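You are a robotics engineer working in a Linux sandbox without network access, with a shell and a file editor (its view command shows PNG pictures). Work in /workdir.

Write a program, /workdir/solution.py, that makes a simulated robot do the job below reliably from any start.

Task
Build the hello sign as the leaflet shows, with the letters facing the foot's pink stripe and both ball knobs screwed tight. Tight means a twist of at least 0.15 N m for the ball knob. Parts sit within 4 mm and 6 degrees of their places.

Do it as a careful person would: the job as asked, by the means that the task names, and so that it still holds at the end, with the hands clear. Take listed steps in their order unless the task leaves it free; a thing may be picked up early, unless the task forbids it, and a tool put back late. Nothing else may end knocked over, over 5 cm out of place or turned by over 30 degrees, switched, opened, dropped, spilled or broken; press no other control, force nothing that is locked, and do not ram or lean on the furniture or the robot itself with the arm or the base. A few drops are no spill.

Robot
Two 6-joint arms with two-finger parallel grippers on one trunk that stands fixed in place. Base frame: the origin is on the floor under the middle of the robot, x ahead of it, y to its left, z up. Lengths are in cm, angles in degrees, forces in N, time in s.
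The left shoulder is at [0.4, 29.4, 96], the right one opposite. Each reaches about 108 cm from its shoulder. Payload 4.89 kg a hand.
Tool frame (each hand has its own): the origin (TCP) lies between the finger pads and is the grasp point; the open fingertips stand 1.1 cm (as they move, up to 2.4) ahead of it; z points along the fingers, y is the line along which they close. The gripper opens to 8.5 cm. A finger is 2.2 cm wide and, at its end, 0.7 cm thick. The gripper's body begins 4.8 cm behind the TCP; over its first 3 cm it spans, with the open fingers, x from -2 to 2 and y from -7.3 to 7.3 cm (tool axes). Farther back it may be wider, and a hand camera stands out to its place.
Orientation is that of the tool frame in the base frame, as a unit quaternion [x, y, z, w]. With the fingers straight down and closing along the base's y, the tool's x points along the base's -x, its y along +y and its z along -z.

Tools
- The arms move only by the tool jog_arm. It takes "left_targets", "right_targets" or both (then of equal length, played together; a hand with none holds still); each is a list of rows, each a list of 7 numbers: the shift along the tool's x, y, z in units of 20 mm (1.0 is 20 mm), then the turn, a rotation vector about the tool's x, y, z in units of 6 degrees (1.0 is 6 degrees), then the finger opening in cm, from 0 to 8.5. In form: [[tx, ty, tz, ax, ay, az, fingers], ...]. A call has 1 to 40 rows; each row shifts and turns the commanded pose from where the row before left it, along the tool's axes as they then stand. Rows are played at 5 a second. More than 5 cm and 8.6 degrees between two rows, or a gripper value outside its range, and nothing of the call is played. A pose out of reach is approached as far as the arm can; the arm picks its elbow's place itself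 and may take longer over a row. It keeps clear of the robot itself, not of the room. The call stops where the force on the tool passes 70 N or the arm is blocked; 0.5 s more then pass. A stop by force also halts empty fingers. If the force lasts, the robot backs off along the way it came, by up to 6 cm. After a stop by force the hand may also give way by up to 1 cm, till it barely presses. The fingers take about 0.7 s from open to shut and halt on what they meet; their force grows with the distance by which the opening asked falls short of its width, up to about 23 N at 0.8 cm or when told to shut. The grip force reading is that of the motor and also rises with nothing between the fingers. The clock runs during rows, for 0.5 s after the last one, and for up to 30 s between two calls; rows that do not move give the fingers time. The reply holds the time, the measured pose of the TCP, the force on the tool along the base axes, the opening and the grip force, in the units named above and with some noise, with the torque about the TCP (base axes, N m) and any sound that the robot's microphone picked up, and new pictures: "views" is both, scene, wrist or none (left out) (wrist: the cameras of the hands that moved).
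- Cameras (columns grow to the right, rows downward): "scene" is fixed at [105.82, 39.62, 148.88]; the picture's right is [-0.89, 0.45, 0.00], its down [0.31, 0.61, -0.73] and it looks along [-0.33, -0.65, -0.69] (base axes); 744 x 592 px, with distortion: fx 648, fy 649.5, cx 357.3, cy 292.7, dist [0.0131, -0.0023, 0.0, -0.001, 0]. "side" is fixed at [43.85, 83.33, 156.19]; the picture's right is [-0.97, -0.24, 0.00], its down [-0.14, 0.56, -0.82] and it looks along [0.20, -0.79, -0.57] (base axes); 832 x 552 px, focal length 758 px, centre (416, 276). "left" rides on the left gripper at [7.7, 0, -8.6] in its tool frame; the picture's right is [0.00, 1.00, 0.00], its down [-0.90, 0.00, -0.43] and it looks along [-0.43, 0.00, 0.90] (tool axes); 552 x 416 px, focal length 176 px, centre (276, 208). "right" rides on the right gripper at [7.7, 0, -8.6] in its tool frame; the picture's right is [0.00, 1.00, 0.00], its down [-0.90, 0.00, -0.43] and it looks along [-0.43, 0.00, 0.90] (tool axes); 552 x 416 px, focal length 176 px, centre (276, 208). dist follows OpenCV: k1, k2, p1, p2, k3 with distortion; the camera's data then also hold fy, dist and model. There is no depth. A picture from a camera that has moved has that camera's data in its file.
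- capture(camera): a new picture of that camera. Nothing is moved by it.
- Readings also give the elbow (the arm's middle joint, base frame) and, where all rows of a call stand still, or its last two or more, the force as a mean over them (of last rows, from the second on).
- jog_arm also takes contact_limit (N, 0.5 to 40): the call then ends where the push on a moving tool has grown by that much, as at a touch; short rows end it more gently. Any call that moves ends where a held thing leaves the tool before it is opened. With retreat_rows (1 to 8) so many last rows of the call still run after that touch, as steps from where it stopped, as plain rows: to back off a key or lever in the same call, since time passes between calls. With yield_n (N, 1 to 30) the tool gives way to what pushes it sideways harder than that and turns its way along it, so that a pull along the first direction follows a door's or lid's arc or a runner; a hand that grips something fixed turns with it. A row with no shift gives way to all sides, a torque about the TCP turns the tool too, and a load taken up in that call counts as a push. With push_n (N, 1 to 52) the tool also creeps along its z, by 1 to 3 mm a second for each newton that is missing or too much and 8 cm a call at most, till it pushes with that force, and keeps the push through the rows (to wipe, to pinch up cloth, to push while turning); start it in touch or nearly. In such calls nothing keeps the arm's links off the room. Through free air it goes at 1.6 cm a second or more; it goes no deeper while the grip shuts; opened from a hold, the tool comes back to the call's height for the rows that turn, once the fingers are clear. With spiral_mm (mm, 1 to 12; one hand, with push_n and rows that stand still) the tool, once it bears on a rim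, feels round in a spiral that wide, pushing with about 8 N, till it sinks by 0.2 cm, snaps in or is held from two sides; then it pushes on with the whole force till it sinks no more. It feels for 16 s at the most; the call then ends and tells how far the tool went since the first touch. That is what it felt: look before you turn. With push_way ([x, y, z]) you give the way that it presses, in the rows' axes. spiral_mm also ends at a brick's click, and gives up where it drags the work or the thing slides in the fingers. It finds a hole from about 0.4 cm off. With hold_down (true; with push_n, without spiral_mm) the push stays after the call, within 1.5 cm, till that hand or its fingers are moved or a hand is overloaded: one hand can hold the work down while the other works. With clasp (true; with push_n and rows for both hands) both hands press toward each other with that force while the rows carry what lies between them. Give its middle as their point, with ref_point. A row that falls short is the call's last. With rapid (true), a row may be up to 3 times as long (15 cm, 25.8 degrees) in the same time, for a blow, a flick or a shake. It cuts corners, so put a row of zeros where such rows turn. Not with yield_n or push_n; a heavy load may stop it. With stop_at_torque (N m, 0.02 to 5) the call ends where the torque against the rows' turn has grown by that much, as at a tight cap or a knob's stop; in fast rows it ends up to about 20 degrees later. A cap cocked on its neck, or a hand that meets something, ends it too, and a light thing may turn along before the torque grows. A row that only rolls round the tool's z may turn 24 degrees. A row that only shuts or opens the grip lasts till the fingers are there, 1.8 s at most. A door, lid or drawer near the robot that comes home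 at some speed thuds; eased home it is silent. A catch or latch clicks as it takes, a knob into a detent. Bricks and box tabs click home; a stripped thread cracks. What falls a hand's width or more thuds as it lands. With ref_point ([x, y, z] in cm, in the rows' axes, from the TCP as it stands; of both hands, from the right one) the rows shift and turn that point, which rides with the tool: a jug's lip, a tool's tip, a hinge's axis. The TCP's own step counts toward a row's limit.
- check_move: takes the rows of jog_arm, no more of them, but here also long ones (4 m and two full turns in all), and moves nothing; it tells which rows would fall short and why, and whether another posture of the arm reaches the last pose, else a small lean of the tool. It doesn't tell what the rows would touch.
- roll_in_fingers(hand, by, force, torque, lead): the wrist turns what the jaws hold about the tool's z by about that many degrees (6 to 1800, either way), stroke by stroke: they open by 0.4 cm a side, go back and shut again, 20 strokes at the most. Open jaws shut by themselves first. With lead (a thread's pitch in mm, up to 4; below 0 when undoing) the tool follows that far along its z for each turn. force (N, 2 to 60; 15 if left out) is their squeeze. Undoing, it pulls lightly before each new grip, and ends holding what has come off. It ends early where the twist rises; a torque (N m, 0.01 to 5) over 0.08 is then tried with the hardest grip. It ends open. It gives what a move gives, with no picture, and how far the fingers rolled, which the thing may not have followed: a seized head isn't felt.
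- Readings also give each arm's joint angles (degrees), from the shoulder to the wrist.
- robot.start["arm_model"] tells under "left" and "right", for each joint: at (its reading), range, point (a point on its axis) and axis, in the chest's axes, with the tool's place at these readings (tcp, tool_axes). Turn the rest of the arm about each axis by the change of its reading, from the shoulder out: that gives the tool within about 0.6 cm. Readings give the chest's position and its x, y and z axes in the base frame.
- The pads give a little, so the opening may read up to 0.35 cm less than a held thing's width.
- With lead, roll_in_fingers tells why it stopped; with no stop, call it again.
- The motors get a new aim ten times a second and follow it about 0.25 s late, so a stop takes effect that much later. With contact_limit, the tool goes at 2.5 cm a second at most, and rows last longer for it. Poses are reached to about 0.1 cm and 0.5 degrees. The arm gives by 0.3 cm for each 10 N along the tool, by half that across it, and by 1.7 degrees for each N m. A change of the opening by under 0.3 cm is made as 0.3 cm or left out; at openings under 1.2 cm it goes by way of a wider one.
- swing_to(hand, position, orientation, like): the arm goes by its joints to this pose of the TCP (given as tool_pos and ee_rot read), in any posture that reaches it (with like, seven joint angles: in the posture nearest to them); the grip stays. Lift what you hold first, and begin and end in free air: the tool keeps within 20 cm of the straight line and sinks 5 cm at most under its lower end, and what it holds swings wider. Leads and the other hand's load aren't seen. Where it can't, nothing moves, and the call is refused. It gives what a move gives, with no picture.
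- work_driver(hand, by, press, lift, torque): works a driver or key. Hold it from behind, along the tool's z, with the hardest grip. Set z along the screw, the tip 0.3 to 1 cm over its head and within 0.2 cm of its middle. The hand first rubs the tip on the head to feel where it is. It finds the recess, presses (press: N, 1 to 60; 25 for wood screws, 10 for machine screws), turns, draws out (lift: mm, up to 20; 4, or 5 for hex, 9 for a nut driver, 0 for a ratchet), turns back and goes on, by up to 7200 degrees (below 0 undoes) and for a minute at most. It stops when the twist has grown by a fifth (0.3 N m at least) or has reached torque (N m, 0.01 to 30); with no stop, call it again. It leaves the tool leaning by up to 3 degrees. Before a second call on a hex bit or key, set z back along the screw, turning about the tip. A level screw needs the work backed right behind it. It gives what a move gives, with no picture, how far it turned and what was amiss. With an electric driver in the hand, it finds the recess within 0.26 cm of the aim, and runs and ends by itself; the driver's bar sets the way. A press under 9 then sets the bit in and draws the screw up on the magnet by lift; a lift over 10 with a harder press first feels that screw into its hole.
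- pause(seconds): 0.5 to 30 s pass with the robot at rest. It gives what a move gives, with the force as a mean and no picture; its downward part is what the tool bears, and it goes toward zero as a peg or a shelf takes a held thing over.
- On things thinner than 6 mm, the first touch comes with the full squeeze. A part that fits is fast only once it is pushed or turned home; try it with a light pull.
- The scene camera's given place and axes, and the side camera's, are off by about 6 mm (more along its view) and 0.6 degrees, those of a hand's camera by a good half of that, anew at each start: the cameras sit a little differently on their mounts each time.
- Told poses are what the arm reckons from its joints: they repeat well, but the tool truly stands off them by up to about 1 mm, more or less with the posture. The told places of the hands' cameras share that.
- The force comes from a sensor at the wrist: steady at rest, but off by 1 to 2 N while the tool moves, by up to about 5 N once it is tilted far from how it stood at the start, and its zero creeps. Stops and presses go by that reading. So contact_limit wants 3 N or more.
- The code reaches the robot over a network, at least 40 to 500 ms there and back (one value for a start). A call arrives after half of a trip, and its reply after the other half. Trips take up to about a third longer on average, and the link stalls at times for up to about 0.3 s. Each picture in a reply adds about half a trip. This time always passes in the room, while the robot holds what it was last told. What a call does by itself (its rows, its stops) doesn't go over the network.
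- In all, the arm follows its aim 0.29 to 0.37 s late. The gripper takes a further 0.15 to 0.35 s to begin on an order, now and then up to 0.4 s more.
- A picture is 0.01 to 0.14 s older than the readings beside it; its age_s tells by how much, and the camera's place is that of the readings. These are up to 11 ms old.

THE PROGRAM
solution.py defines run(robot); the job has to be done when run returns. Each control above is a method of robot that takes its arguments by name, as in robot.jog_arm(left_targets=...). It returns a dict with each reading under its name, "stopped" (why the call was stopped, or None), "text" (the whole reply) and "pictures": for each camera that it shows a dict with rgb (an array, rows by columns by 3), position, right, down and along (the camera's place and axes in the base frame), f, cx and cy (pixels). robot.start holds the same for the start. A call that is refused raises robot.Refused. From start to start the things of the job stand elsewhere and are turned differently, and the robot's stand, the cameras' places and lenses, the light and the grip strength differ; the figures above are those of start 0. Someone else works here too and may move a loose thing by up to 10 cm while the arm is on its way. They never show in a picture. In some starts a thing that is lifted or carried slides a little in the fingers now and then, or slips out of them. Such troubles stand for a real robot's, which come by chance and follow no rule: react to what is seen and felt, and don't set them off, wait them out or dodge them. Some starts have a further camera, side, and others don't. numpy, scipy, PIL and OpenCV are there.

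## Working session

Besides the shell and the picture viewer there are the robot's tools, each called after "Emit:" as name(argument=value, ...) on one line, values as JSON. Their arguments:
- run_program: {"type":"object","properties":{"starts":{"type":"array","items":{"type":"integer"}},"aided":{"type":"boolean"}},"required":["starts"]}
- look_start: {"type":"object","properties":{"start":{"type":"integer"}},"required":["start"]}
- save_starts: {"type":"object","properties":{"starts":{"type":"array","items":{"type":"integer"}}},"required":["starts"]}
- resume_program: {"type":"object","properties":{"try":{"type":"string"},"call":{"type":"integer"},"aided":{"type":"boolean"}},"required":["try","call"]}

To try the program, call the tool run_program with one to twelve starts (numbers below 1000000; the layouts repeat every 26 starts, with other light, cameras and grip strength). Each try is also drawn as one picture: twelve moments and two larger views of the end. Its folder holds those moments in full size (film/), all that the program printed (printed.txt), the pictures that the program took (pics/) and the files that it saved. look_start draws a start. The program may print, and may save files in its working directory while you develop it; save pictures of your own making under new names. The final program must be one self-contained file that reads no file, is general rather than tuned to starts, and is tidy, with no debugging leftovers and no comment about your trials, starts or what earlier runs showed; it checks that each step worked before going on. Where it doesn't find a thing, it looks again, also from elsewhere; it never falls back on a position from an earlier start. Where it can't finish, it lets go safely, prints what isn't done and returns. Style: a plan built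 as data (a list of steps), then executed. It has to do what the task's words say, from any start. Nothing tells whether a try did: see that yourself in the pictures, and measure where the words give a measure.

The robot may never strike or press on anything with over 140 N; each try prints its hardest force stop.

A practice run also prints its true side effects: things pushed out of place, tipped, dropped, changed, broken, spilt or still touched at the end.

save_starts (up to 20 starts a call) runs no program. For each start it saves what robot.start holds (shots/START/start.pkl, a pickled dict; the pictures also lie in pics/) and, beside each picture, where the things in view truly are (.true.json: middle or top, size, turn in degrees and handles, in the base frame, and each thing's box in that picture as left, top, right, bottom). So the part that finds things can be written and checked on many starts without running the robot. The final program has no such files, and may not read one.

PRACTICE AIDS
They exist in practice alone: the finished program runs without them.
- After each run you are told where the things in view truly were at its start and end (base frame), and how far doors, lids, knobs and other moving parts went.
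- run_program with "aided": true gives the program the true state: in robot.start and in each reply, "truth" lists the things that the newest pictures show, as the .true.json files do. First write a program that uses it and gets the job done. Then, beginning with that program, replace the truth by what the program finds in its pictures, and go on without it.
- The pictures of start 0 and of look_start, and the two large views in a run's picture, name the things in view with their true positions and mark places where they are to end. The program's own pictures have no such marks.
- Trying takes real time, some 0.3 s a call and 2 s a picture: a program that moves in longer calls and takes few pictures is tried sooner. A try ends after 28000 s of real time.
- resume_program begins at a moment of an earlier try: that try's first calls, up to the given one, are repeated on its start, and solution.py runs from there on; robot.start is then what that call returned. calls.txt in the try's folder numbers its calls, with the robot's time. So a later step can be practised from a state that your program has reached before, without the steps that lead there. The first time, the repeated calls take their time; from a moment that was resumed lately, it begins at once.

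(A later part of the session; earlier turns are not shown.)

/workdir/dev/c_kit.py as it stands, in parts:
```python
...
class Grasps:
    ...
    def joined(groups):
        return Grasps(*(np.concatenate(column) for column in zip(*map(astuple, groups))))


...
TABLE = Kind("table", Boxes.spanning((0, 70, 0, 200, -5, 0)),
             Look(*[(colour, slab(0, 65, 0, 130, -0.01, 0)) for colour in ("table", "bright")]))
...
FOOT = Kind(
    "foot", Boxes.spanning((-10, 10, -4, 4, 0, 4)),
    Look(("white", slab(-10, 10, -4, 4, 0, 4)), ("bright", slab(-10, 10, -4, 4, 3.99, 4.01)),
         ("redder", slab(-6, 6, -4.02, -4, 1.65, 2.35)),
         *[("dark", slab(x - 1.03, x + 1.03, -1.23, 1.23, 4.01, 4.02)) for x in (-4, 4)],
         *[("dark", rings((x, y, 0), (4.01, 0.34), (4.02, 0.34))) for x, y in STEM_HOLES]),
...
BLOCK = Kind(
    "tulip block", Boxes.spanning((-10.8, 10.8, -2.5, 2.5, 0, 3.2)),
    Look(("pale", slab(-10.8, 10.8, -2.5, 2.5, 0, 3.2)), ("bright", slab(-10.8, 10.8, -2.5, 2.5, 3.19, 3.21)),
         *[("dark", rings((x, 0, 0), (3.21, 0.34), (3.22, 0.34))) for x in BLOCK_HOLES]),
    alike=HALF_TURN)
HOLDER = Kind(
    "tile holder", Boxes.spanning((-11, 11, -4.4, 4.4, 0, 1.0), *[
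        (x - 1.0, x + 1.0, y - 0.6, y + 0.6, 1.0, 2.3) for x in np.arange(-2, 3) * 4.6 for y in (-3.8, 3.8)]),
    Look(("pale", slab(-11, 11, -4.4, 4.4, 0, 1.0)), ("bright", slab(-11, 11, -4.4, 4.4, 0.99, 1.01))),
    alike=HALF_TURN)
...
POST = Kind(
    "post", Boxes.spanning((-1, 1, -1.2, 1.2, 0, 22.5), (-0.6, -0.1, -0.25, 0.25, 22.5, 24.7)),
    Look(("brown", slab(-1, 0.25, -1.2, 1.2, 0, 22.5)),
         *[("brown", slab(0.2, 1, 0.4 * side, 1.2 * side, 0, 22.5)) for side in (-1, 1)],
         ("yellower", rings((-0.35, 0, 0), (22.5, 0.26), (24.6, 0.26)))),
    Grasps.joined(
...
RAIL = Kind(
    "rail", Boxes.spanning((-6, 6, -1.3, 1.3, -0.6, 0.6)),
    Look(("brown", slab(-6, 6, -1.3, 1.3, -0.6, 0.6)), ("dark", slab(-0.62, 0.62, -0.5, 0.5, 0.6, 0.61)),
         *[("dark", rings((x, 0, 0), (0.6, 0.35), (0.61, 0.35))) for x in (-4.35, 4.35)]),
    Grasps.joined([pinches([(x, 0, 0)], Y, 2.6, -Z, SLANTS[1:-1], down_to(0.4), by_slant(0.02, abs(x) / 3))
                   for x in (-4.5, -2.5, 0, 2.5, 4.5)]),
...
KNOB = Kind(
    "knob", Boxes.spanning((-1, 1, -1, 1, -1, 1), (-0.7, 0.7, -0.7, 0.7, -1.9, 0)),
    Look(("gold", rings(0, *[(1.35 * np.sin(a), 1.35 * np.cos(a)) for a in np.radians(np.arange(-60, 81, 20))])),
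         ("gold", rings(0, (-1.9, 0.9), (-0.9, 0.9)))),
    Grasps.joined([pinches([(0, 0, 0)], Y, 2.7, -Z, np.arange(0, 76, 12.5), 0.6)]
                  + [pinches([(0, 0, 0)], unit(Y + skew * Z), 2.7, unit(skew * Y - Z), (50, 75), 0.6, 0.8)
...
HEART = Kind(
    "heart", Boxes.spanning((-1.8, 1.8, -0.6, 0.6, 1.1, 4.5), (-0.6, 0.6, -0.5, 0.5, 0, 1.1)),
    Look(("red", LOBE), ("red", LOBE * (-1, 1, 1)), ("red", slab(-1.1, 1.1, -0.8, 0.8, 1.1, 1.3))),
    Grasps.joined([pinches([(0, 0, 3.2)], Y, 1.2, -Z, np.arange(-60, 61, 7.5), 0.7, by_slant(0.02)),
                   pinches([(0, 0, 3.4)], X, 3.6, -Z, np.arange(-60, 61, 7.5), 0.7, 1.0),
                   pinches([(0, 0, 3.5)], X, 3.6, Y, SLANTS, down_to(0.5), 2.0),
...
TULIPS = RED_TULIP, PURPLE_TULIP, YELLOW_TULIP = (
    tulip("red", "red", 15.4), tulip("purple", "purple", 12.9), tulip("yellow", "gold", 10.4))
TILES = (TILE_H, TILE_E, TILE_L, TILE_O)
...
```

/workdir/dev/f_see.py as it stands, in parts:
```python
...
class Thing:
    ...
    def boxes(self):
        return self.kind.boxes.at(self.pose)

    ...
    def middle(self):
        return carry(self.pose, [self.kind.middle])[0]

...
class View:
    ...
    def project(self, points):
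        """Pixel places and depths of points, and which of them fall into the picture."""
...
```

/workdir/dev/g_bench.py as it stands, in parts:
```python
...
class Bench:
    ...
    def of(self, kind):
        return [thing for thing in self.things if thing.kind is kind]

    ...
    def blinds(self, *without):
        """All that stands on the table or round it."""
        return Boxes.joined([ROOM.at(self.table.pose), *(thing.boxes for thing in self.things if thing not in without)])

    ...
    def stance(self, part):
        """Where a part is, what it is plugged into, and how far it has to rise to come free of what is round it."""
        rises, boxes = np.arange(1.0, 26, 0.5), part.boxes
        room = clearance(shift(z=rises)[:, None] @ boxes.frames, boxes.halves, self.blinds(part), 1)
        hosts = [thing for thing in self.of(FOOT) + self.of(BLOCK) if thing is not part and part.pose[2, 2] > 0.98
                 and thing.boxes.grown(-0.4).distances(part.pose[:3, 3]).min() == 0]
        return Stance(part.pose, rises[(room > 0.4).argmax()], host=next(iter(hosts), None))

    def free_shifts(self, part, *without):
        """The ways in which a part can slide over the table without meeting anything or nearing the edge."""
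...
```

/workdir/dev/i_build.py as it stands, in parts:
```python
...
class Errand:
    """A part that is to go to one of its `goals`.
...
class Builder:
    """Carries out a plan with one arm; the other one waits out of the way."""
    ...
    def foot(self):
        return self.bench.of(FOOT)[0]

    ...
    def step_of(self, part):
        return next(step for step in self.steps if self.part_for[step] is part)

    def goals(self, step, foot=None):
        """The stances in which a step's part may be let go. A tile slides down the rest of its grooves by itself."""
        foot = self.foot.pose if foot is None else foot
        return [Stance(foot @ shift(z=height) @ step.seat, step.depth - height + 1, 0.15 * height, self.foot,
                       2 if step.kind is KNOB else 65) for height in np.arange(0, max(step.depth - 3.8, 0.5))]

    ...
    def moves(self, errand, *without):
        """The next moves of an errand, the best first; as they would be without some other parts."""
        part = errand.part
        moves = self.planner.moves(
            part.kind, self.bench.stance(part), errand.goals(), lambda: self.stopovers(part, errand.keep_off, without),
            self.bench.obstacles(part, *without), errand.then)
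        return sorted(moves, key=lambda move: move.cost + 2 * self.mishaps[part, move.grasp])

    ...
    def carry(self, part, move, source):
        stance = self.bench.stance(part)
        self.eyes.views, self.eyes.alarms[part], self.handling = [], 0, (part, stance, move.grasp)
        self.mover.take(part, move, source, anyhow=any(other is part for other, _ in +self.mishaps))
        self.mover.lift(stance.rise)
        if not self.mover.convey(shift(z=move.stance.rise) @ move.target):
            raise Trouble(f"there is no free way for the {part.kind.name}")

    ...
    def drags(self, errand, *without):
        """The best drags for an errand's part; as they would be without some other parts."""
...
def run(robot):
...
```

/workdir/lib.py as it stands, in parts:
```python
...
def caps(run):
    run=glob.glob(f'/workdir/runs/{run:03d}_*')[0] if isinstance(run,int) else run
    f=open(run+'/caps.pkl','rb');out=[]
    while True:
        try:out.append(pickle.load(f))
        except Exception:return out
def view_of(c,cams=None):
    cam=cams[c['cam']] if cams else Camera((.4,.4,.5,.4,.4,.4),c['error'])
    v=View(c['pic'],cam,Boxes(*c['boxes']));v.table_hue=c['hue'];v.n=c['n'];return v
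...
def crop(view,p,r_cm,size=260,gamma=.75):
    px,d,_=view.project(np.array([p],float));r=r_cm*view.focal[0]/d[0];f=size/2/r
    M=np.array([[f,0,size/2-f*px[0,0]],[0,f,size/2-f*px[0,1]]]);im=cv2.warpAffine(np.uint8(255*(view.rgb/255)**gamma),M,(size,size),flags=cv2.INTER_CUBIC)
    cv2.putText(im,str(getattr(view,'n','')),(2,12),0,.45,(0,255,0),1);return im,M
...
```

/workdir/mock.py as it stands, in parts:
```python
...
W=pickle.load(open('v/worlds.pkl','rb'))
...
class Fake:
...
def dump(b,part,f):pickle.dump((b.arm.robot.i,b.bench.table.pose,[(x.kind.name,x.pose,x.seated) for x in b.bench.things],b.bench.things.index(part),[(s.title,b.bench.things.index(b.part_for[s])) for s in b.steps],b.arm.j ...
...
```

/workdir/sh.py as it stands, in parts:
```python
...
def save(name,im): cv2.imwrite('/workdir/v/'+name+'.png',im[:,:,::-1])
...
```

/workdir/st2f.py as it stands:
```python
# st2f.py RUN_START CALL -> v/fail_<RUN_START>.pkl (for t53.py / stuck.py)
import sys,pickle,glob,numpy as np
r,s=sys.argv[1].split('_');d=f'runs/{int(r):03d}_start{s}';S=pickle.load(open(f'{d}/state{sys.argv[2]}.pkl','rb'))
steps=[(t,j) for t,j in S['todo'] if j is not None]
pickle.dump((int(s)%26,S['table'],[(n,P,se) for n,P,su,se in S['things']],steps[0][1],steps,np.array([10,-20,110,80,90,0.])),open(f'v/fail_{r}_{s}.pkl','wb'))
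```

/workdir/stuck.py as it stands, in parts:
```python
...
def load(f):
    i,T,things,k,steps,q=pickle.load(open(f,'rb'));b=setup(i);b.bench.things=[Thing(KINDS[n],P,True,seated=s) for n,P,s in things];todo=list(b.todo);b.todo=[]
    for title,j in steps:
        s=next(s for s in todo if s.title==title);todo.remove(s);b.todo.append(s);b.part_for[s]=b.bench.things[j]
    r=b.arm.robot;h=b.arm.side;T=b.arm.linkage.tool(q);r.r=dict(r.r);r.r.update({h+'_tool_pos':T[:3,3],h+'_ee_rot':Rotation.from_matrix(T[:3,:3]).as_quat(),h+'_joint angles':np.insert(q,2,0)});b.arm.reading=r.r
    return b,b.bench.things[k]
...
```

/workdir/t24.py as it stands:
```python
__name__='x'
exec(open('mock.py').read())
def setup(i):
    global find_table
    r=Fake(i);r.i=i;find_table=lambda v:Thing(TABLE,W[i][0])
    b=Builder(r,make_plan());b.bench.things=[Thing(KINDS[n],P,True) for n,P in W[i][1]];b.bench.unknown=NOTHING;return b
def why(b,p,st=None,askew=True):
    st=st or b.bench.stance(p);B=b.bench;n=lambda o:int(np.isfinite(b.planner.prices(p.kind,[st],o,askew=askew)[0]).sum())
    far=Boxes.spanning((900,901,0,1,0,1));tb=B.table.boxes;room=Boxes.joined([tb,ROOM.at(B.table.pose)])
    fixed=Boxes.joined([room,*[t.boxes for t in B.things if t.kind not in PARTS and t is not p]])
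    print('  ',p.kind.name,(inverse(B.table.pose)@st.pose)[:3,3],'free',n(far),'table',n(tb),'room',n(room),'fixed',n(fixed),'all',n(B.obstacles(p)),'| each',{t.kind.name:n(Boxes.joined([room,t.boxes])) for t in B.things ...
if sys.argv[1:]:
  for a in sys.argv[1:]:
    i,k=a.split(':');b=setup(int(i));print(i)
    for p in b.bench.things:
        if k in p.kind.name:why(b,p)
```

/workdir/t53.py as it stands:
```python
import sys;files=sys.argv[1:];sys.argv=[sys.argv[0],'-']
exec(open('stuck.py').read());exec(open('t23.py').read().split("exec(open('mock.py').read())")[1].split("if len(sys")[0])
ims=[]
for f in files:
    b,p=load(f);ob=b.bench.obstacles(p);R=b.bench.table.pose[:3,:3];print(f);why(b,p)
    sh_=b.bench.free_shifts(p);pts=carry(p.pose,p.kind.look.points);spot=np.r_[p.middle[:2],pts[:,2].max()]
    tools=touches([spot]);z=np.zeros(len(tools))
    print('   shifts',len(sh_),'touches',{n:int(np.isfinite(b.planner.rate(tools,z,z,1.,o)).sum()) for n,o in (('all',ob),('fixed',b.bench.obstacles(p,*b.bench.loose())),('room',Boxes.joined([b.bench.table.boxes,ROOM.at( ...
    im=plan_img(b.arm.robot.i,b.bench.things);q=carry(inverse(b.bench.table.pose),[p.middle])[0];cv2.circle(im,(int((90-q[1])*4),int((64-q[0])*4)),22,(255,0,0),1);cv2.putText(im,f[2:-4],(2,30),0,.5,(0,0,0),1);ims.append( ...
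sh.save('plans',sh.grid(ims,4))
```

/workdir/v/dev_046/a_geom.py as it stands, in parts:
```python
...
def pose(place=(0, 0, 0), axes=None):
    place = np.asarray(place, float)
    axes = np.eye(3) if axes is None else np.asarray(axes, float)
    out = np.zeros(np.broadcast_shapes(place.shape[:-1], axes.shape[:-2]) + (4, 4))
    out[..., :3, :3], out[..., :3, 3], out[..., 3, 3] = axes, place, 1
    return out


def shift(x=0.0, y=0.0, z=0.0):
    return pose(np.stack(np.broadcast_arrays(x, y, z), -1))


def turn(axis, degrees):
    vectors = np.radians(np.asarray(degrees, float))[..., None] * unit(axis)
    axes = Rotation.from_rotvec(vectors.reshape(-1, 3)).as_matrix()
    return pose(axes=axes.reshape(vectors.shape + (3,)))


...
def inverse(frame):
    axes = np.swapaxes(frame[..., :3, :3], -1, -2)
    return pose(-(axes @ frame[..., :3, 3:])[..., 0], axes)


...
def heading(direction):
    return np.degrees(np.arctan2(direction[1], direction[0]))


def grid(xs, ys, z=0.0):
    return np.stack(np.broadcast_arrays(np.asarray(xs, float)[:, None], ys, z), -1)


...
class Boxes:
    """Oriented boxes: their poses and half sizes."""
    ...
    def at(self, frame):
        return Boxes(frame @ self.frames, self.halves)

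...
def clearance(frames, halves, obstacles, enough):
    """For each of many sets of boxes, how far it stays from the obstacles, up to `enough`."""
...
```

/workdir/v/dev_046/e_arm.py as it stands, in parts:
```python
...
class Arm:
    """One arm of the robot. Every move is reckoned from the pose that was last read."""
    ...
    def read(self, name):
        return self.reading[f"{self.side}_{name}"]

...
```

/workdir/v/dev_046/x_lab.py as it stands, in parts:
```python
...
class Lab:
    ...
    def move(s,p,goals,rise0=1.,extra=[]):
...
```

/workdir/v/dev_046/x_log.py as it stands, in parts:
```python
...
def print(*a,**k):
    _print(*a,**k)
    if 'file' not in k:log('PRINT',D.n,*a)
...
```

```bash
cd /workdir && cat dev/a_geom.py | head -220; cat t60.py; cat drops.py
```

```text
"""Builds the HELLO sign.

Lengths are in cm and angles in degrees. A pose is a 4 x 4 matrix in the base frame.
"""
import collections
import contextlib
import functools
import itertools
from dataclasses import astuple, dataclass, field

import cv2
import numpy as np
from scipy.ndimage import map_coordinates
from scipy.spatial import ConvexHull
from scipy.spatial.transform import Rotation


# ---------------------------------------------------------------- geometry

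X, Y, Z = np.eye(3)


def unit(v):
    v = np.asarray(v, float)
    return v / np.maximum(np.linalg.norm(v, axis=-1, keepdims=True), 1e-12)


def pose(place=(0, 0, 0), axes=None):
    place = np.asarray(place, float)
    axes = np.eye(3) if axes is None else np.asarray(axes, float)
    out = np.zeros(np.broadcast_shapes(place.shape[:-1], axes.shape[:-2]) + (4, 4))
    out[..., :3, :3], out[..., :3, 3], out[..., 3, 3] = axes, place, 1
    return out


def shift(x=0.0, y=0.0, z=0.0):
    return pose(np.stack(np.broadcast_arrays(x, y, z), -1))


def turn(axis, degrees):
    vectors = np.radians(np.asarray(degrees, float))[..., None] * unit(axis)
    axes = Rotation.from_rotvec(vectors.reshape(-1, 3)).as_matrix()
    return pose(axes=axes.reshape(vectors.shape + (3,)))


def aimed(place, z, y):
    """The pose at a place whose z is as given and whose y is as near as can be to the one given."""
    z = unit(z)
    x = unit(np.cross(y, z))
    return pose(place, np.stack(np.broadcast_arrays(x, np.cross(z, x), z), -1))


def inverse(frame):
    axes = np.swapaxes(frame[..., :3, :3], -1, -2)
    return pose(-(axes @ frame[..., :3, 3:])[..., 0], axes)


def carry(frame, points):
    return np.asarray(points, float) @ np.swapaxes(frame[..., :3, :3], -1, -2) + frame[..., None, :3, 3]


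def twisted(frame, twist):
    """The frame shifted and turned along its own axes by six numbers (cm, radians)."""
    return frame @ pose(twist[:3], Rotation.from_rotvec(twist[3:]).as_matrix())


def twist_between(a, b):
    step = inverse(a) @ b
    return np.r_[step[:3, 3], Rotation.from_matrix(step[:3, :3]).as_rotvec()]


def apart(a, b):
    """Distance (cm) and angle (degrees) between two poses."""
    twist = twist_between(a, b)
    return np.linalg.norm(twist[:3]), np.degrees(np.linalg.norm(twist[3:]))


def between(a, b, count):
    """Poses along the straight way from a (left out) to b."""
    share = np.arange(1, count + 1)[:, None] / count
    twist = twist_between(a, b)
    return a @ pose(share * twist[:3], Rotation.from_rotvec(share * twist[3:]).as_matrix())


def heading(direction):
    return np.degrees(np.arctan2(direction[1], direction[0]))


def grid(xs, ys, z=0.0):
    return np.stack(np.broadcast_arrays(np.asarray(xs, float)[:, None], ys, z), -1)


@dataclass
class Boxes:
    """Oriented boxes: their poses and half sizes."""
    frames: np.ndarray
    halves: np.ndarray

    @staticmethod
    def spanning(*spans):
        """Upright boxes, each given as (x0, x1, y0, y1, z0, z1)."""
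        spans = np.array(spans, float).reshape(-1, 3, 2)
        return Boxes(pose(spans.mean(2)), np.abs(spans[..., 1] - spans[..., 0]) / 2)

    @staticmethod
    def joined(groups):
        groups = [Boxes.spanning(), *groups]
        return Boxes(np.concatenate([g.frames for g in groups]), np.concatenate([g.halves for g in groups]))

    def at(self, frame):
        return Boxes(frame @ self.frames, self.halves)

    def grown(self, by):
        return Boxes(self.frames, np.maximum(self.halves + by, 1e-3))

    def only(self, which):
        return Boxes(self.frames[which], self.halves[which])

    def corners(self):
        signs = np.array(list(itertools.product((-1, 1), repeat=3)))
        return carry(self.frames, self.halves[:, None] * signs).reshape(-1, 3)

    def local(self, points):
        axes = self.frames[:, :3, :3]
        offsets = np.einsum("kij,ki->kj", axes, self.frames[:, :3, 3])
        flat = points.reshape(-1, 3) @ axes.transpose(1, 0, 2).reshape(3, -1)
        return flat.reshape(points.shape[:-1] + offsets.shape) - offsets

    def distances(self, points):
        """Distance from each point to each box; 0 inside."""
        beyond = np.maximum(np.abs(self.local(points)) - self.halves, 0)
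        return np.sqrt(np.einsum("...i,...i->...", beyond, beyond))

    def hide(self, eye, points):
        """Which of a list of points have a box between them and the eye. A box round the eye hides nothing."""
        rays, starts = points - eye, self.local(eye)
        along = unit(rays) @ (self.frames[:, :3, 3] - eye).T
        n, k = np.nonzero(along * np.abs(along) > (starts ** 2).sum(1) - (self.halves ** 2).sum(1))
        way = np.einsum("nij,ni->nj", self.frames[k, :3, :3], rays[n])
        way = np.where(np.abs(way) < 1e-9, 1e-9, way)
        middle, spread = -starts[k] / way, self.halves[k] / np.abs(way)
        enter, leave = (middle - spread).max(1), (middle + spread).min(1)
        return np.bincount(n[(enter < leave) & (enter < 1) & (enter > 0)], minlength=len(points)) > 0


NOTHING = Boxes.spanning()


def separation(frames_a, halves_a, frames_b, halves_b):
    """The widest gap between paired boxes along any separating axis; negative where they overlap."""
    back = np.swapaxes(frames_a[:, :3, :3], 1, 2)
    axes = back @ frames_b[:, :3, :3]
    offset = (back @ (frames_b[:, :3, 3:] - frames_a[:, :3, 3:]))[..., 0]
    size = np.abs(axes)
    gap_a = np.abs(offset) - halves_a - np.einsum("nij,nj->ni", size, halves_b)
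    gap_b = np.abs(np.einsum("nij,ni->nj", axes, offset)) - halves_b - np.einsum("nij,ni->nj", size, halves_a)
    one, two = [1, 2, 0], [2, 0, 1]
    across = (np.abs(offset[:, two, None] * axes[:, one] - offset[:, one, None] * axes[:, two])
              - halves_a[:, one, None] * size[:, two] - halves_a[:, two, None] * size[:, one]
              - halves_b[:, None, one] * size[:, :, two] - halves_b[:, None, two] * size[:, :, one])
    length = np.sqrt(np.maximum(1 - axes ** 2, 1e-12))
    gap_c = np.where(length > 0.05, across / length, -np.inf)
    return np.maximum(np.maximum(gap_a.max(1), gap_b.max(1)), gap_c.max((1, 2)))


def clearance(frames, halves, obstacles, enough):
    """For each of many sets of boxes, how far it stays from the obstacles, up to `enough`."""
    halves = np.broadcast_to(halves, frames.shape[:2] + (3,))
    result = np.full(len(frames), float(enough))
    if not frames.size or not len(obstacles.frames):
        return result
    centres, radii = frames[..., :3, 3], np.linalg.norm(halves, axis=-1)
    middle = centres.mean(1)
    extent = (np.linalg.norm(centres - middle[:, None], axis=-1) + radii).max(1)
    sets, others = np.nonzero(obstacles.distances(middle) < extent[:, None] + enough)
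    for first in range(0, len(sets), 20000):
        n, k = sets[first:first + 20000], others[first:first + 20000]
        local = (centres[n] - obstacles.frames[k, None, :3, 3]) @ obstacles.frames[k, :3, :3]
        beyond = np.maximum(np.abs(local) - obstacles.halves[k, None], 0)
        pair, m = np.nonzero(np.einsum("...i,...i->...", beyond, beyond) < (radii[n] + enough) ** 2)
        n, k = n[pair], k[pair]
        np.minimum.at(result, n, separation(frames[n, m], halves[n, m], obstacles.frames[k], obstacles.halves[k]))
    return result
exec(open('lib.py').read())
# t60.py RUN_START kindname x y z r n0 n1 : crops around a place
run,r=sys.argv[1],float(sys.argv[5]);p=np.array(list(map(float,sys.argv[2:5])));a,b=int(sys.argv[6]),int(sys.argv[7])
ims=[]
for c in caps('/workdir/runs/'+run):
    if a<=c['n']<=b:
        v=view_of(c)
        if v.project(p[None])[2][0]:ims.append(crop(v,p,r,320)[0])
sh.save('a',sh.grid(ims[:12],4))
import sys;argv=sys.argv[1:];sys.argv=sys.argv[:1]
__name__='x';exec(open('mock.py').read())
rng=np.random.default_rng(int(os.environ.get('S',0)));TR=[];K=int(os.environ.get('K',2));OUT=[]
_jog=Arm.jog
def jog(a,poses,**k):TR.extend(poses);return _jog(a,poses,**k)
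Arm.jog=jog
def drop(b,part,P):
    k=part.kind;mid=Thing(k,P).middle;h=mid[2]-74
    for n in range(50):
        lie=k.lies[rng.integers(len(k.lies))] if k not in (HEART,*TULIPS) else k.lies[1]
        if k in TILES:lie=k.lies[int(rng.random()<.85)]
        if k is KNOB:lie=k.lies[0]
        if k is RAIL:lie=k.lies[int(rng.random()<.15)]
        if k is POST or (k in TILES and lie[2,2]<.5):lie=lie@k.twins[rng.integers(len(k.twins))]
        if k in TILES and lie[2,2]<.5 and lie[2,1]>.5:lie=shift(z=.2)@lie
        m=Thing(k,lie).middle;s=(1.5+.2*h)*(1.5 if k is KNOB else 1)*(1+n/20)
        Q=pose([*(mid[:2]+rng.normal(0,s,2)),74])@turn(Z,rng.uniform(0,360))@shift(-m[0],-m[1])@lie
        bx=k.boxes.at(Q);t=carry(inverse(b.bench.table.pose),[Thing(k,Q).middle])[0]
        if clearance(bx.frames[None],bx.halves,b.bench.blinds(part),1)[0]>0:return Q,t
    return None,None
_carry=Builder.carry
def wcarry(b,part,move,source):
    TR.clear();_carry(b,part,move,source)
    if part.kind is FOOT:return
    rows=TR[7:37];P0=part.pose;step=b.step_of(part);keep=b.mover.part;b.mover.part=None
    for _ in range(K):
        Q,t=drop(b,part,rows[rng.integers(len(rows))]@b.mover.hold)
        if Q is None:continue
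        part.pose=Q;goals=b.goals(step)
        if t[0]<0:res='OFF'
        else:res='ok' if b.moves(Errand(part,lambda:goals)) else 'STUCK'
        OUT.append(res)
        if res=='STUCK':
            print('  ',b.arm.robot.i,part.kind.name,t.round(0),'up',Q[2,:3].round(0),flush=True)
            pickle.dump((b.arm.robot.i,b.bench.table.pose,[(x.kind.name,x.pose,x.seated) for x in b.bench.things],b.bench.things.index(part),[(s.title,b.bench.things.index(b.part_for[s])) for s in b.steps],b.arm.joints),open(f'v/stuck_{b.arm.robot.i}_{len(OUT)}.pkl','wb'))
    part.pose=P0;b.mover.part=keep
Builder.carry=wcarry
for i in map(int,argv):
    r=Fake(i);r.i=i;find_table=lambda v:Thing(TABLE,W[i][0]);t=time.process_time();OUT.clear()
    try:run(r)
    except Exception:traceback.print_exc()
    print(i,f'{time.process_time()-t:.0f}s',dict(collections.Counter(OUT)),flush=True)
```

```bash
cd /workdir && cat > t100.py <<'EOF'
import sys,os;sys.argv=[sys.argv[0],'-']
exec(open('stuck.py').read())
os.system('python3 st2f.py 47_78 304')
b,p=load('v/fail_47_78.pkl');S=pickle.load(open('runs/047_start78/state304.pkl','rb'))
b.bench.table.pose=S['table'];b.bench.idle_arm=Boxes(*S['idle'])
C=caps('runs/047_start78');c=C[-1];print(c['n'])
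for t,(n,P,s) in zip(b.bench.things,c['things']):t.pose=P
print(p.kind.name,p.pose)
for t in b.bench.things:
    if t.kind in (FOOT,HOLDER,BLOCK) or not t.seated:print(t.kind.name,t.pose[:3,3],round(heading(t.pose[:3,0])))
print([t for t in c['truth'] if 'tile' in t['name'] and t['centre'][2]<78])
H=b.bench.of(HOLDER)[0];print('in holder frame\n',inverse(H.pose)@p.pose)
print('in foot frame\n',inverse(b.foot.pose)@p.pose)
why(b,p)
print(b.bench.stance(p))
print(b.bench.free_shifts(p))
print(len(b.drags(Errand(p,lambda:b.goals(b.step_of(p))))))
pickle.dump((0,b.bench.table.pose,[(x.kind.name,x.pose,x.seated) for x in b.bench.things],b.bench.things.index(p),[(s.title,b.bench.things.index(b.part_for[s])) for s in b.steps],b.arm.joints),open('v/real_47_78.pkl','wb'))
ims=[]
for c in C[-8:]:
    v=view_of(c)
    if v.project(p.middle[None])[2][0]:ims.append(crop(v,p.middle,14,400)[0])
sh.save('a',sh.grid(ims[:8],3))
EOF
python3 t100.py
```

```text
324
letter H [[-0.21 -0.13 -0.97 79.24]
 [ 0.82  0.51 -0.25 -9.34]
 [ 0.53 -0.85  0.   76.24]
 [ 0.    0.    0.    1.  ]]
leaflet [101.   -33.38  74.  ] -5
foot [ 81.08 -16.49  74.  ] 12
red tulip [ 68.15 -46.44  74.6 ] 89
purple tulip [ 67.04 -41.07  74.6 ] 61
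yellow tulip [ 66.35 -35.49  74.6 ] 86
tulip block [ 67.51 -43.89  74.  ] -82
tile holder [77.51 -3.89 74.  ] 0
heart [ 68.57 -52.    76.1 ] 100
letter H [79.24 -9.34 76.24] 104
rail [ 86.83 -31.14  74.6 ] 79
knob [ 76.22 -39.48  75.35] -52
knob [ 78.32 -48.28  75.35] 141
[{'name': 'letter tile', 'centre': [79.2, -9.5, 76.3], 'size': [7.4, 1.4, 3.8], 'yaw': 104.0, 'tilt': 90, 'foot_top_z': [73.8, 78.8]}, {'name': 'tile holder', 'centre': [77.5, -4.0, 75.1], 'size': [8.8, 22.0, 2.3], 'yaw': -90.0, 'tilt': 0, 'foot_top_z': [74.0, 76.3]}]
in holder frame
 [[-0.21 -0.13 -0.97  1.73]
 [ 0.82  0.51 -0.25 -5.45]
 [ 0.53 -0.85  0.    2.24]
 [ 0.    0.    0.    1.  ]]
in foot frame
 [[-0.03 -0.03 -1.   -0.34]
 [ 0.85  0.53 -0.04  7.37]
 [ 0.53 -0.85  0.    2.25]
 [ 0.    0.    0.    1.  ]]
   letter H [18.7  53.94  2.24] free 30 table 13 room 13 fixed 0 all 0 | each {'foot': 8, 'tile holder': 0, 'letter E': 3, 'letter L': 3, 'post': 6}
Stance(pose=array([[-0.21, -0.13, -0.97, 79.24],
       [ 0.82,  0.51, -0.25, -9.34],
       [ 0.53, -0.85,  0.  , 76.24],
       [ 0.  ,  0.  ,  0.  ,  1.  ]]), rise=np.float64(4.5), cost=0.0, host=None, slant=80.0)
[]
0
```

View /workdir/v/a.png

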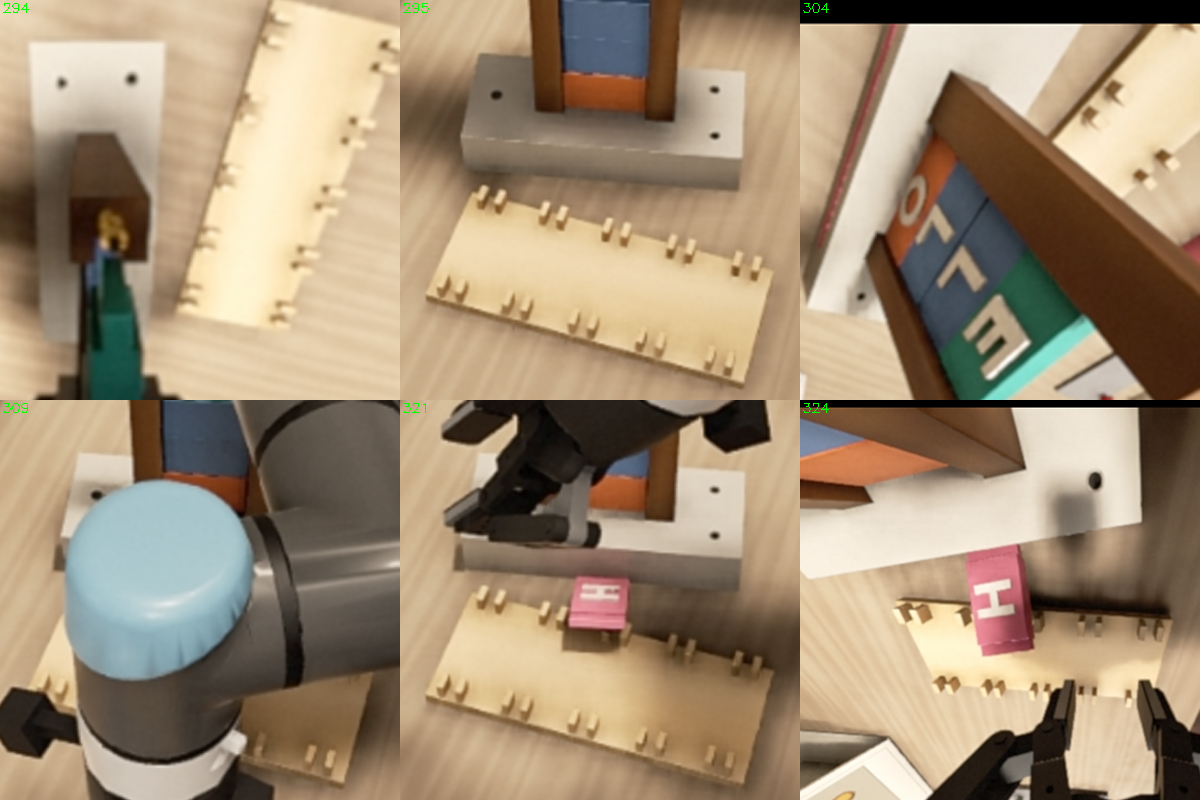

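```bash
cd /workdir && cat mock.py | head -90; cat par.sh; cat > drops2.py <<'EOF'
import sys;argv=sys.argv[1:];sys.argv=sys.argv[:1]
__name__='x';exec(open('mock.py').read())
rng=np.random.default_rng(int(os.environ.get('S',0)));TR=[];K=int(os.environ.get('K',2));OUT=[]
_jog=Arm.jog
def jog(a,poses,**k):TR.extend(poses);return _jog(a,poses,**k)
Arm.jog=jog
def rest(k,Q,obst):
    cl=lambda P:clearance(P[:,None]@k.boxes.frames,k.boxes.halves,obst,.5)
    hs=np.arange(12,-1,-.1);c=cl(shift(z=hs)@Q)
    if c[0]<0:return None
    Q=shift(z=hs[(c<0).argmax()-1])@Q
    for n in range(160):
        s=.3*.985**n;m=Thing(k,Q).middle;d=rng.normal(0,s,(60,3));d[:,2]=-abs(d[:,2])
        P=pose(m+d)@pose(axes=Rotation.from_rotvec(rng.normal(0,s/3,(60,3))).as_matrix())@pose(-m)@Q
        gain=-d[:,2]-.25*np.linalg.norm(d[:,:2],axis=1);gain[cl(P)<-.02]=-1
        if gain.max()>0:Q=P[gain.argmax()]
    return Q
def drop(b,part,rows):
    k=part.kind;obst=Boxes.joined([b.bench.table.boxes,b.bench.blinds(part)])
    for n in range(25):
        mid=Thing(k,rows[rng.integers(len(rows))]@b.mover.hold).middle;h=mid[2]-74
        lie=k.lies[rng.integers(len(k.lies))] if k not in (HEART,*TULIPS) else k.lies[1]
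        if k in TILES:lie=k.lies[int(rng.random()<.85)]
        if k is KNOB:lie=k.lies[0]
        if k is RAIL:lie=k.lies[int(rng.random()<.15)]
        if k is POST or (k in TILES and lie[2,2]<.5):lie=lie@k.twins[rng.integers(len(k.twins))]
        m=Thing(k,lie).middle;s=(1.5+.2*h)
        Q=pose([*(mid[:2]+rng.normal(0,s,2)),74])@turn(Z,rng.uniform(0,360))@shift(-m[0],-m[1])@lie
        bx=k.boxes.at(Q)
        if clearance(bx.frames[None],bx.halves,b.bench.blinds(part),1)[0]>0:continue
        Q=rest(k,Q,obst)
        if Q is None:continue
        z=Thing(k,Q).middle[2]-74
        if m[2]+.35<z<9:return Q,carry(inverse(b.bench.table.pose),[Thing(k,Q).middle])[0]
    return None,None
_carry=Builder.carry
def wcarry(b,part,move,source):
    TR.clear();_carry(b,part,move,source)
    if part.kind is FOOT or not move.last:return
    rows=TR[7:];P0=part.pose;step=b.step_of(part);keep=b.mover.part;b.mover.part=None
    for _ in range(K):
        Q,t=drop(b,part,rows)
        if Q is None:continue
        part.pose=Q;goals=b.goals(step)
        res='ok' if b.moves(Errand(part,lambda:goals)) else 'STUCK'
        OUT.append(part.kind.name.split()[0 if 'letter' in part.kind.name else -1]+' '+res)
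        if res=='STUCK':
            pickle.dump((b.arm.robot.i,b.bench.table.pose,[(x.kind.name,x.pose,x.seated) for x in b.bench.things],b.bench.things.index(part),[(s.title,b.bench.things.index(b.part_for[s])) for s in b.steps],b.arm.joints),open(f'v/lean/stuck_{b.arm.robot.i}_{len(OUT)}.pkl','wb'))
    part.pose=P0;b.mover.part=keep
Builder.carry=wcarry
for i in map(int,argv):
    r=Fake(i);r.i=i;find_table=lambda v:Thing(TABLE,W[i][0]);t=time.process_time();OUT.clear()
    try:run(r)
    except Exception:traceback.print_exc()
    print(i,f'{time.process_time()-t:.0f}s',dict(sorted(collections.Counter(OUT).items())),flush=True)
EOF
mkdir -p v/lean; time timeout 560 ./par.sh drops2.py 0 1 2 3 5 7
```

```text
exec(open('lib.py').read())
import types,traceback,os
W=pickle.load(open('v/worlds.pkl','rb'))
KINDS={k.name:k for k in (*PARTS,FOOT,BLOCK,HOLDER,LEAFLET)}
VERB=int(os.environ.get('V',0))
class Refused(Exception):pass
class Fake:
    Refused=Refused
    def __init__(s,i):
        s.start=pickle.load(open(f'/workdir/shots/{i}/start.pkl','rb'));s.r=dict(s.start);s.calls=s.rows=s.pics=0;s.b=None;s.log=[]
        s.L={h:Linkage(h,s.start) for h in('left','right')}
    def jog_arm(s,views=None,**kw):
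        h='left' if 'left_targets' in kw else 'right';rows=kw[h+'_targets'];s.calls+=1;s.rows+=len(rows)
        T=pose(s.r[h+'_tool_pos'],Rotation.from_quat(s.r[h+'_ee_rot']).as_matrix());q0=np.delete(s.r[h+'_joint angles'],2)
        assert 1<=len(rows)<=40
        for r in rows:
            assert np.linalg.norm(r[:3])*2<=5 and np.linalg.norm(r[3:6])*6<=8.6,r
            T=twisted(T,np.r_[2*np.array(r[:3]),np.radians(6*np.array(r[3:6]))]);q,ok=s.L[h].solve(T)
            if np.abs(q-q0).max()>40:print('JUMP',q0,q)
            if not ok and (np.maximum(JOINT_LOW-q,q-JOINT_HIGH).max()>2):print('OUT',q)
            q0=q
        g=rows[-1][6]
        if g==0:g=s.b.mover.width or 0
        s.r['stopped']=None
        s.r=dict(s.r);s.r.update({h+'_tool_pos':T[:3,3],h+'_ee_rot':Rotation.from_matrix(T[:3,:3]).as_quat(),h+'_joint angles':np.insert(q,2,0),h+'_finger_gap':g,'stopped':None})
        return s.r
    def pause(s,**kw):return s.r
    def roll_in_fingers(s,**kw):
        s.r=dict(s.r,stopped='the twist at the wrist rose to the torque asked for');return s.r
def capture(e,name=None):
    e.arm.robot.pics+=1;v=types.SimpleNamespace(frame=e.arm.tool@CAMERA_IN_TOOL if name is None else pose((105,39,148)));e.views.append(v);return v
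Eyes.capture=capture
Eyes.refit=lambda *a,**k:True
Eyes.glance=lambda e:[e.capture(),e.capture("scene")]
def spot(e,t):t.sure=True;return True
Eyes.spot=spot
def survey(e):
    for p in SURVEY:e.look(e.bench.place(*p),FAR)
    e.bench.things=[Thing(KINDS[n],P,True) for n,P in W[e.arm.robot.i][1]];e.bench.unknown=NOTHING;e.arm.robot.world=e.bench
Eyes.survey=survey
_pick=Builder.pick_up
def pick(b,e):
    t=time.process_time();m=_pick(b,e);part,then=e.part,e.then
    g=part.kind.grasps;sl=lambda P:round(np.degrees(np.arccos(min(1,-(P@g.tools[m.grasp])[2,2]))))
    n=part.kind.name.replace('letter ','').replace(' tulip','')
    b.arm.robot.log.append(n+('' if m.last else '~' if then is None else '^'))
    if VERB:print(f'  {part.kind.name:14} last {m.last} aside {then is not None} cost {m.cost:.1f} w {g.widths[m.grasp]} slants {sl(m.source)} {sl(m.target)} wider {m.wider} to',(inverse(b.bench.table.pose)@m.target)[:3,3],f'{time.process_time()-t:.1f}s')
    return m
Builder.pick_up=pick
_drag=Mover.drag
def drag(m,tool,step):
    m.arm.robot.log.append('DRAG');_drag(m,tool,step)
    if VERB:print('  drag',inverse(m.bench.table.pose)[:3,:3]@step,'slant %.0f'%np.degrees(np.arccos(min(1,-tool[2,2]))))
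Mover.drag=drag
_init=Builder.__init__
def init(b,robot,plan):robot.b=b;_init(b,robot,plan)
Builder.do=lambda b,step:getattr(b,step.action)(step)
def dump(b,part,f):pickle.dump((b.arm.robot.i,b.bench.table.pose,[(x.kind.name,x.pose,x.seated) for x in b.bench.things],b.bench.things.index(part),[(s.title,b.bench.things.index(b.part_for[s])) for s in b.steps],b.arm.joints),open(f,'wb'))
def give_up(b):traceback.print_exc(0);dump(b,b.part_for[b.steps[0]],f'v/fail_{b.arm.robot.i}.pkl')
Builder.give_up=give_up
Builder.__init__=init
if __name__=='__main__':
  for i in map(int,sys.argv[1:]):
    r=Fake(i);r.i=i;find_table=lambda v:Thing(TABLE,W[i][0]);t=time.process_time();err=''
    try:run(r)
    except BaseException as e:err=repr(e)+(traceback.format_exc() if not isinstance(e,(Trouble,SystemExit)) else '')
    print(i,f'{time.process_time()-t:.0f}s calls {r.calls} rows {r.rows} pics {r.pics}',' '.join(r.log),err,flush=True)
#!/bin/bash
# par.sh script args... : two halves in parallel
export OMP_NUM_THREADS=1 OPENBLAS_NUM_THREADS=1
s=$1;shift;a=("$@");n=$(( (${#a[@]}+1)/2 ))
python3 $s ${a[@]:0:$n} > v/o1_$$.txt 2>&1 & python3 $s ${a[@]:$n} > v/o2_$$.txt 2>&1; wait; cat v/o1_$$.txt v/o2_$$.txt
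rm v/o?_$$.txt
0 66s {'heart STUCK': 1, 'heart ok': 1, 'knob STUCK': 2, 'knob ok': 2, 'letter STUCK': 6, 'letter ok': 4, 'post ok': 4, 'rail STUCK': 1, 'rail ok': 1, 'tulip STUCK': 1, 'tulip ok': 4}
1 54s {'heart STUCK': 2, 'knob STUCK': 2, 'knob ok': 1, 'letter STUCK': 4, 'letter ok': 6, 'post ok': 4, 'rail STUCK': 1, 'rail ok': 1, 'tulip ok': 6}
2 66s {'heart STUCK': 1, 'heart ok': 1, 'knob STUCK': 2, 'knob ok': 2, 'letter STUCK': 2, 'letter ok': 8, 'post ok': 4, 'rail ok': 2, 'tulip ok': 6}
3 55s {'heart STUCK': 2, 'knob STUCK': 3, 'knob ok': 1, 'letter STUCK': 1, 'letter ok': 9, 'post ok': 4, 'rail STUCK': 1, 'rail ok': 1, 'tulip STUCK': 2, 'tulip ok': 4}
5 71s {'heart STUCK': 2, 'knob STUCK': 2, 'knob ok': 2, 'letter STUCK': 2, 'letter ok': 8, 'post ok': 4, 'rail ok': 2, 'tulip ok': 6}
7 70s {'heart STUCK': 2, 'knob STUCK': 2, 'knob ok': 2, 'letter STUCK': 3, 'letter ok': 7, 'post ok': 4, 'rail ok': 1, 'tulip STUCK': 1, 'tulip ok': 5}
real	3m21.101s
user	5m56.611s
sys	0m25.158s
```

```bash
cd /workdir && ls v/lean | wc -l; time timeout 570 ./par.sh stuck.py v/lean/*.pkl | cut -c1-150
```

```text
48
0_10 letter L [19. 60.] [-0. -1.  0.] (0, 27) STUCK the hand cannot get at the letter L  1.0s
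0_13 letter H [20. 55.] [0. 1. 0.] (0, 23) STUCK the hand cannot get at the letter H  1.0s
0_14 letter H [26. 61.] [0. 1. 0.] (0, 21) ok DRAG H~ H~ H 3.8s
0_15 rail [24. 44.] [0. 0. 1.] (0, 70) ok DRAG rail 4.5s
0_17 knob [16. 60.] [ 1.  0. -0.] (0, 79) ok DRAG knob~ knob~ knob 7.5s
0_19 knob [19. 59.] [ 1. -0. -0.] (0, 80) ok DRAG DRAG DRAG knob~ knob~ knob 16.4s
0_21 heart [16. 50.] [0. 1. 0.] (0, 52) ok DRAG heart~ heart 3.6s
0_27 purple tulip [25. 54.] [-1.  0. -1.] (0, 19) STUCK the hand cannot get at the purple tulip  1.7s
0_5 letter O [24. 58.] [-0.  0.  1.] (0, 37) STUCK the hand cannot get at the letter O  0.8s
0_6 letter O [28. 56.] [-0.  1. -0.] (0, 8) ok DRAG H^ O~ O~ O~ O 23.3s
0_7 letter L [17. 40.] [-0. -1.  1.] (1, 27) ok DRAG L 1.7s
1_11 letter E [29. 27.] [ 0. -1.  0.] (0, 10) ok DRAG E~ E~ E 4.6s
1_12 letter E [20. 29.] [-0.  1.  0.] (0, 32) ok DRAG E~ E 2.8s
1_13 letter H [32. 29.] [-0. -1.  1.] (0, 9) ok DRAG H~ H 2.4s
1_15 rail [12. 18.] [-0.  1.  0.] (0, 0) STUCK the rail cannot be taken DRAG DRAG DRAG DRAG DRAG DRAG DRAG DRAG DRAG DRAG 30.9s
1_18 knob [19. 41.] [1. 0. 0.] (0, 91) ok DRAG knob~ knob 7.0s
1_19 knob [21. 30.] [ 1.  0. -0.] (0, 80) ok DRAG DRAG knob~ knob 9.5s
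1_20 heart [14. 12.] [-0.  1. -0.] (0, 46) ok DRAG heart~ heart~ heart 6.0s
1_21 heart [20. 44.] [ 0.  1. -0.] (0, 24) ok DRAG heart~ heart 3.7s
1_8 letter L [29. 54.] [ 0. -1.  0.] (2, 2) ok knob^ L~ L~ L 18.4s
2_14 letter H [10. 49.] [0. 1. 0.] (0, 14) ok DRAG H~ H~ H 5.9s
2_18 knob [21. 32.] [ 1.  0. -0.] (0, 90) ok DRAG knob~ knob~ knob 9.5s
2_20 knob [25. 53.] [ 1. -0. -0.] (0, 66) ok DRAG DRAG knob~ knob~ knob 12.1s
2_22 heart [27. 38.] [0. 1. 0.] (0, 48) ok DRAG heart~ heart~ heart 5.6s
2_8 letter L [26. 56.] [0. 1. 0.] (0, 29) ok DRAG L~ L~ L 4.1s
3_16 rail [13. 51.] [-0.  1.  0.] (0, 0) STUCK the rail cannot be taken DRAG DRAG DRAG DRAG DRAG DRAG DRAG DRAG DRAG DRAG 39.0s
3_17 knob [22. 34.] [ 1.  0. -0.] (0, 97) ok DRAG knob~ knob~ knob 7.4s
3_18 knob [17. 36.] [ 1. -0. -0.] (0, 100) ok DRAG knob~ knob 4.6s
3_19 knob [22. 34.] [1. 0. 0.] (0, 102) ok DRAG DRAG knob~ knob~ knob 13.2s
3_21 heart [10. 15.] [-0.  1.  0.] (0, 62) ok DRAG heart~ heart~ heart 5.3s
3_22 heart [18. 27.] [-0.  1.  0.] (0, 44) ok DRAG heart~ heart~ heart 4.5s
3_24 yellow tulip [21. 43.] [-1.  0. -0.] (0, 37) ok DRAG yellow 2.5s
3_25 red tulip [23. 38.] [-1. -0.  0.] (0, 36) ok DRAG red 2.4s
3_8 letter L [11. 32.] [0. 1. 0.] (0, 12) ok DRAG L~ L~ L 4.8s
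5_10 letter L [ 5. 59.] [ 0. -1. -0.] (0, 4) STUCK the hand cannot get at the letter L  1.3s
5_12 letter E [10. 30.] [0. 1. 1.] (0, 39) ok DRAG E~ E 2.9s
5_18 knob [24. 36.] [ 1. -0.  0.] (0, 99) ok DRAG knob~ knob 6.7s
5_19 knob [24. 39.] [ 1. -0.  0.] (0, 89) ok DRAG knob~ knob~ knob 12.0s
5_21 heart [25. 36.] [0. 1. 0.] (0, 57) ok DRAG heart~ heart 3.5s
5_22 heart [21. 31.] [-0.  1. -0.] (0, 54) ok DRAG heart~ heart 3.5s
7_17 knob [23. 33.] [ 1. -0. -0.] (0, 66) ok DRAG knob~ knob 5.0s
7_19 knob [23. 34.] [ 1.  0. -0.] (0, 67) ok DRAG DRAG knob~ knob~ knob 15.0s
7_20 heart [ 9. 13.] [0. 1. 0.] (0, 52) ok DRAG heart~ heart~ heart 7.0s
7_21 heart [25. 32.] [-0.  1.  0.] (0, 46) ok DRAG heart~ heart 3.7s
7_25 red tulip [22. 31.] [-1.  0.  0.] (0, 39) ok DRAG red 2.4s
7_5 letter O [25. 66.] [ 0. -1.  0.] (0, 7) ok DRAG O~ O~ O 3.6s
7_6 letter O [24. 51.] [-0.  1.  0.] (0, 25) ok DRAG O~ O~ O 4.5s
7_7 letter L [20. 54.] [-0. -1.  0.] (0, 16) STUCK the hand cannot get at the letter L  1.2s
real	3m7.271s
user	5m38.992s
sys	0m6.149s
```

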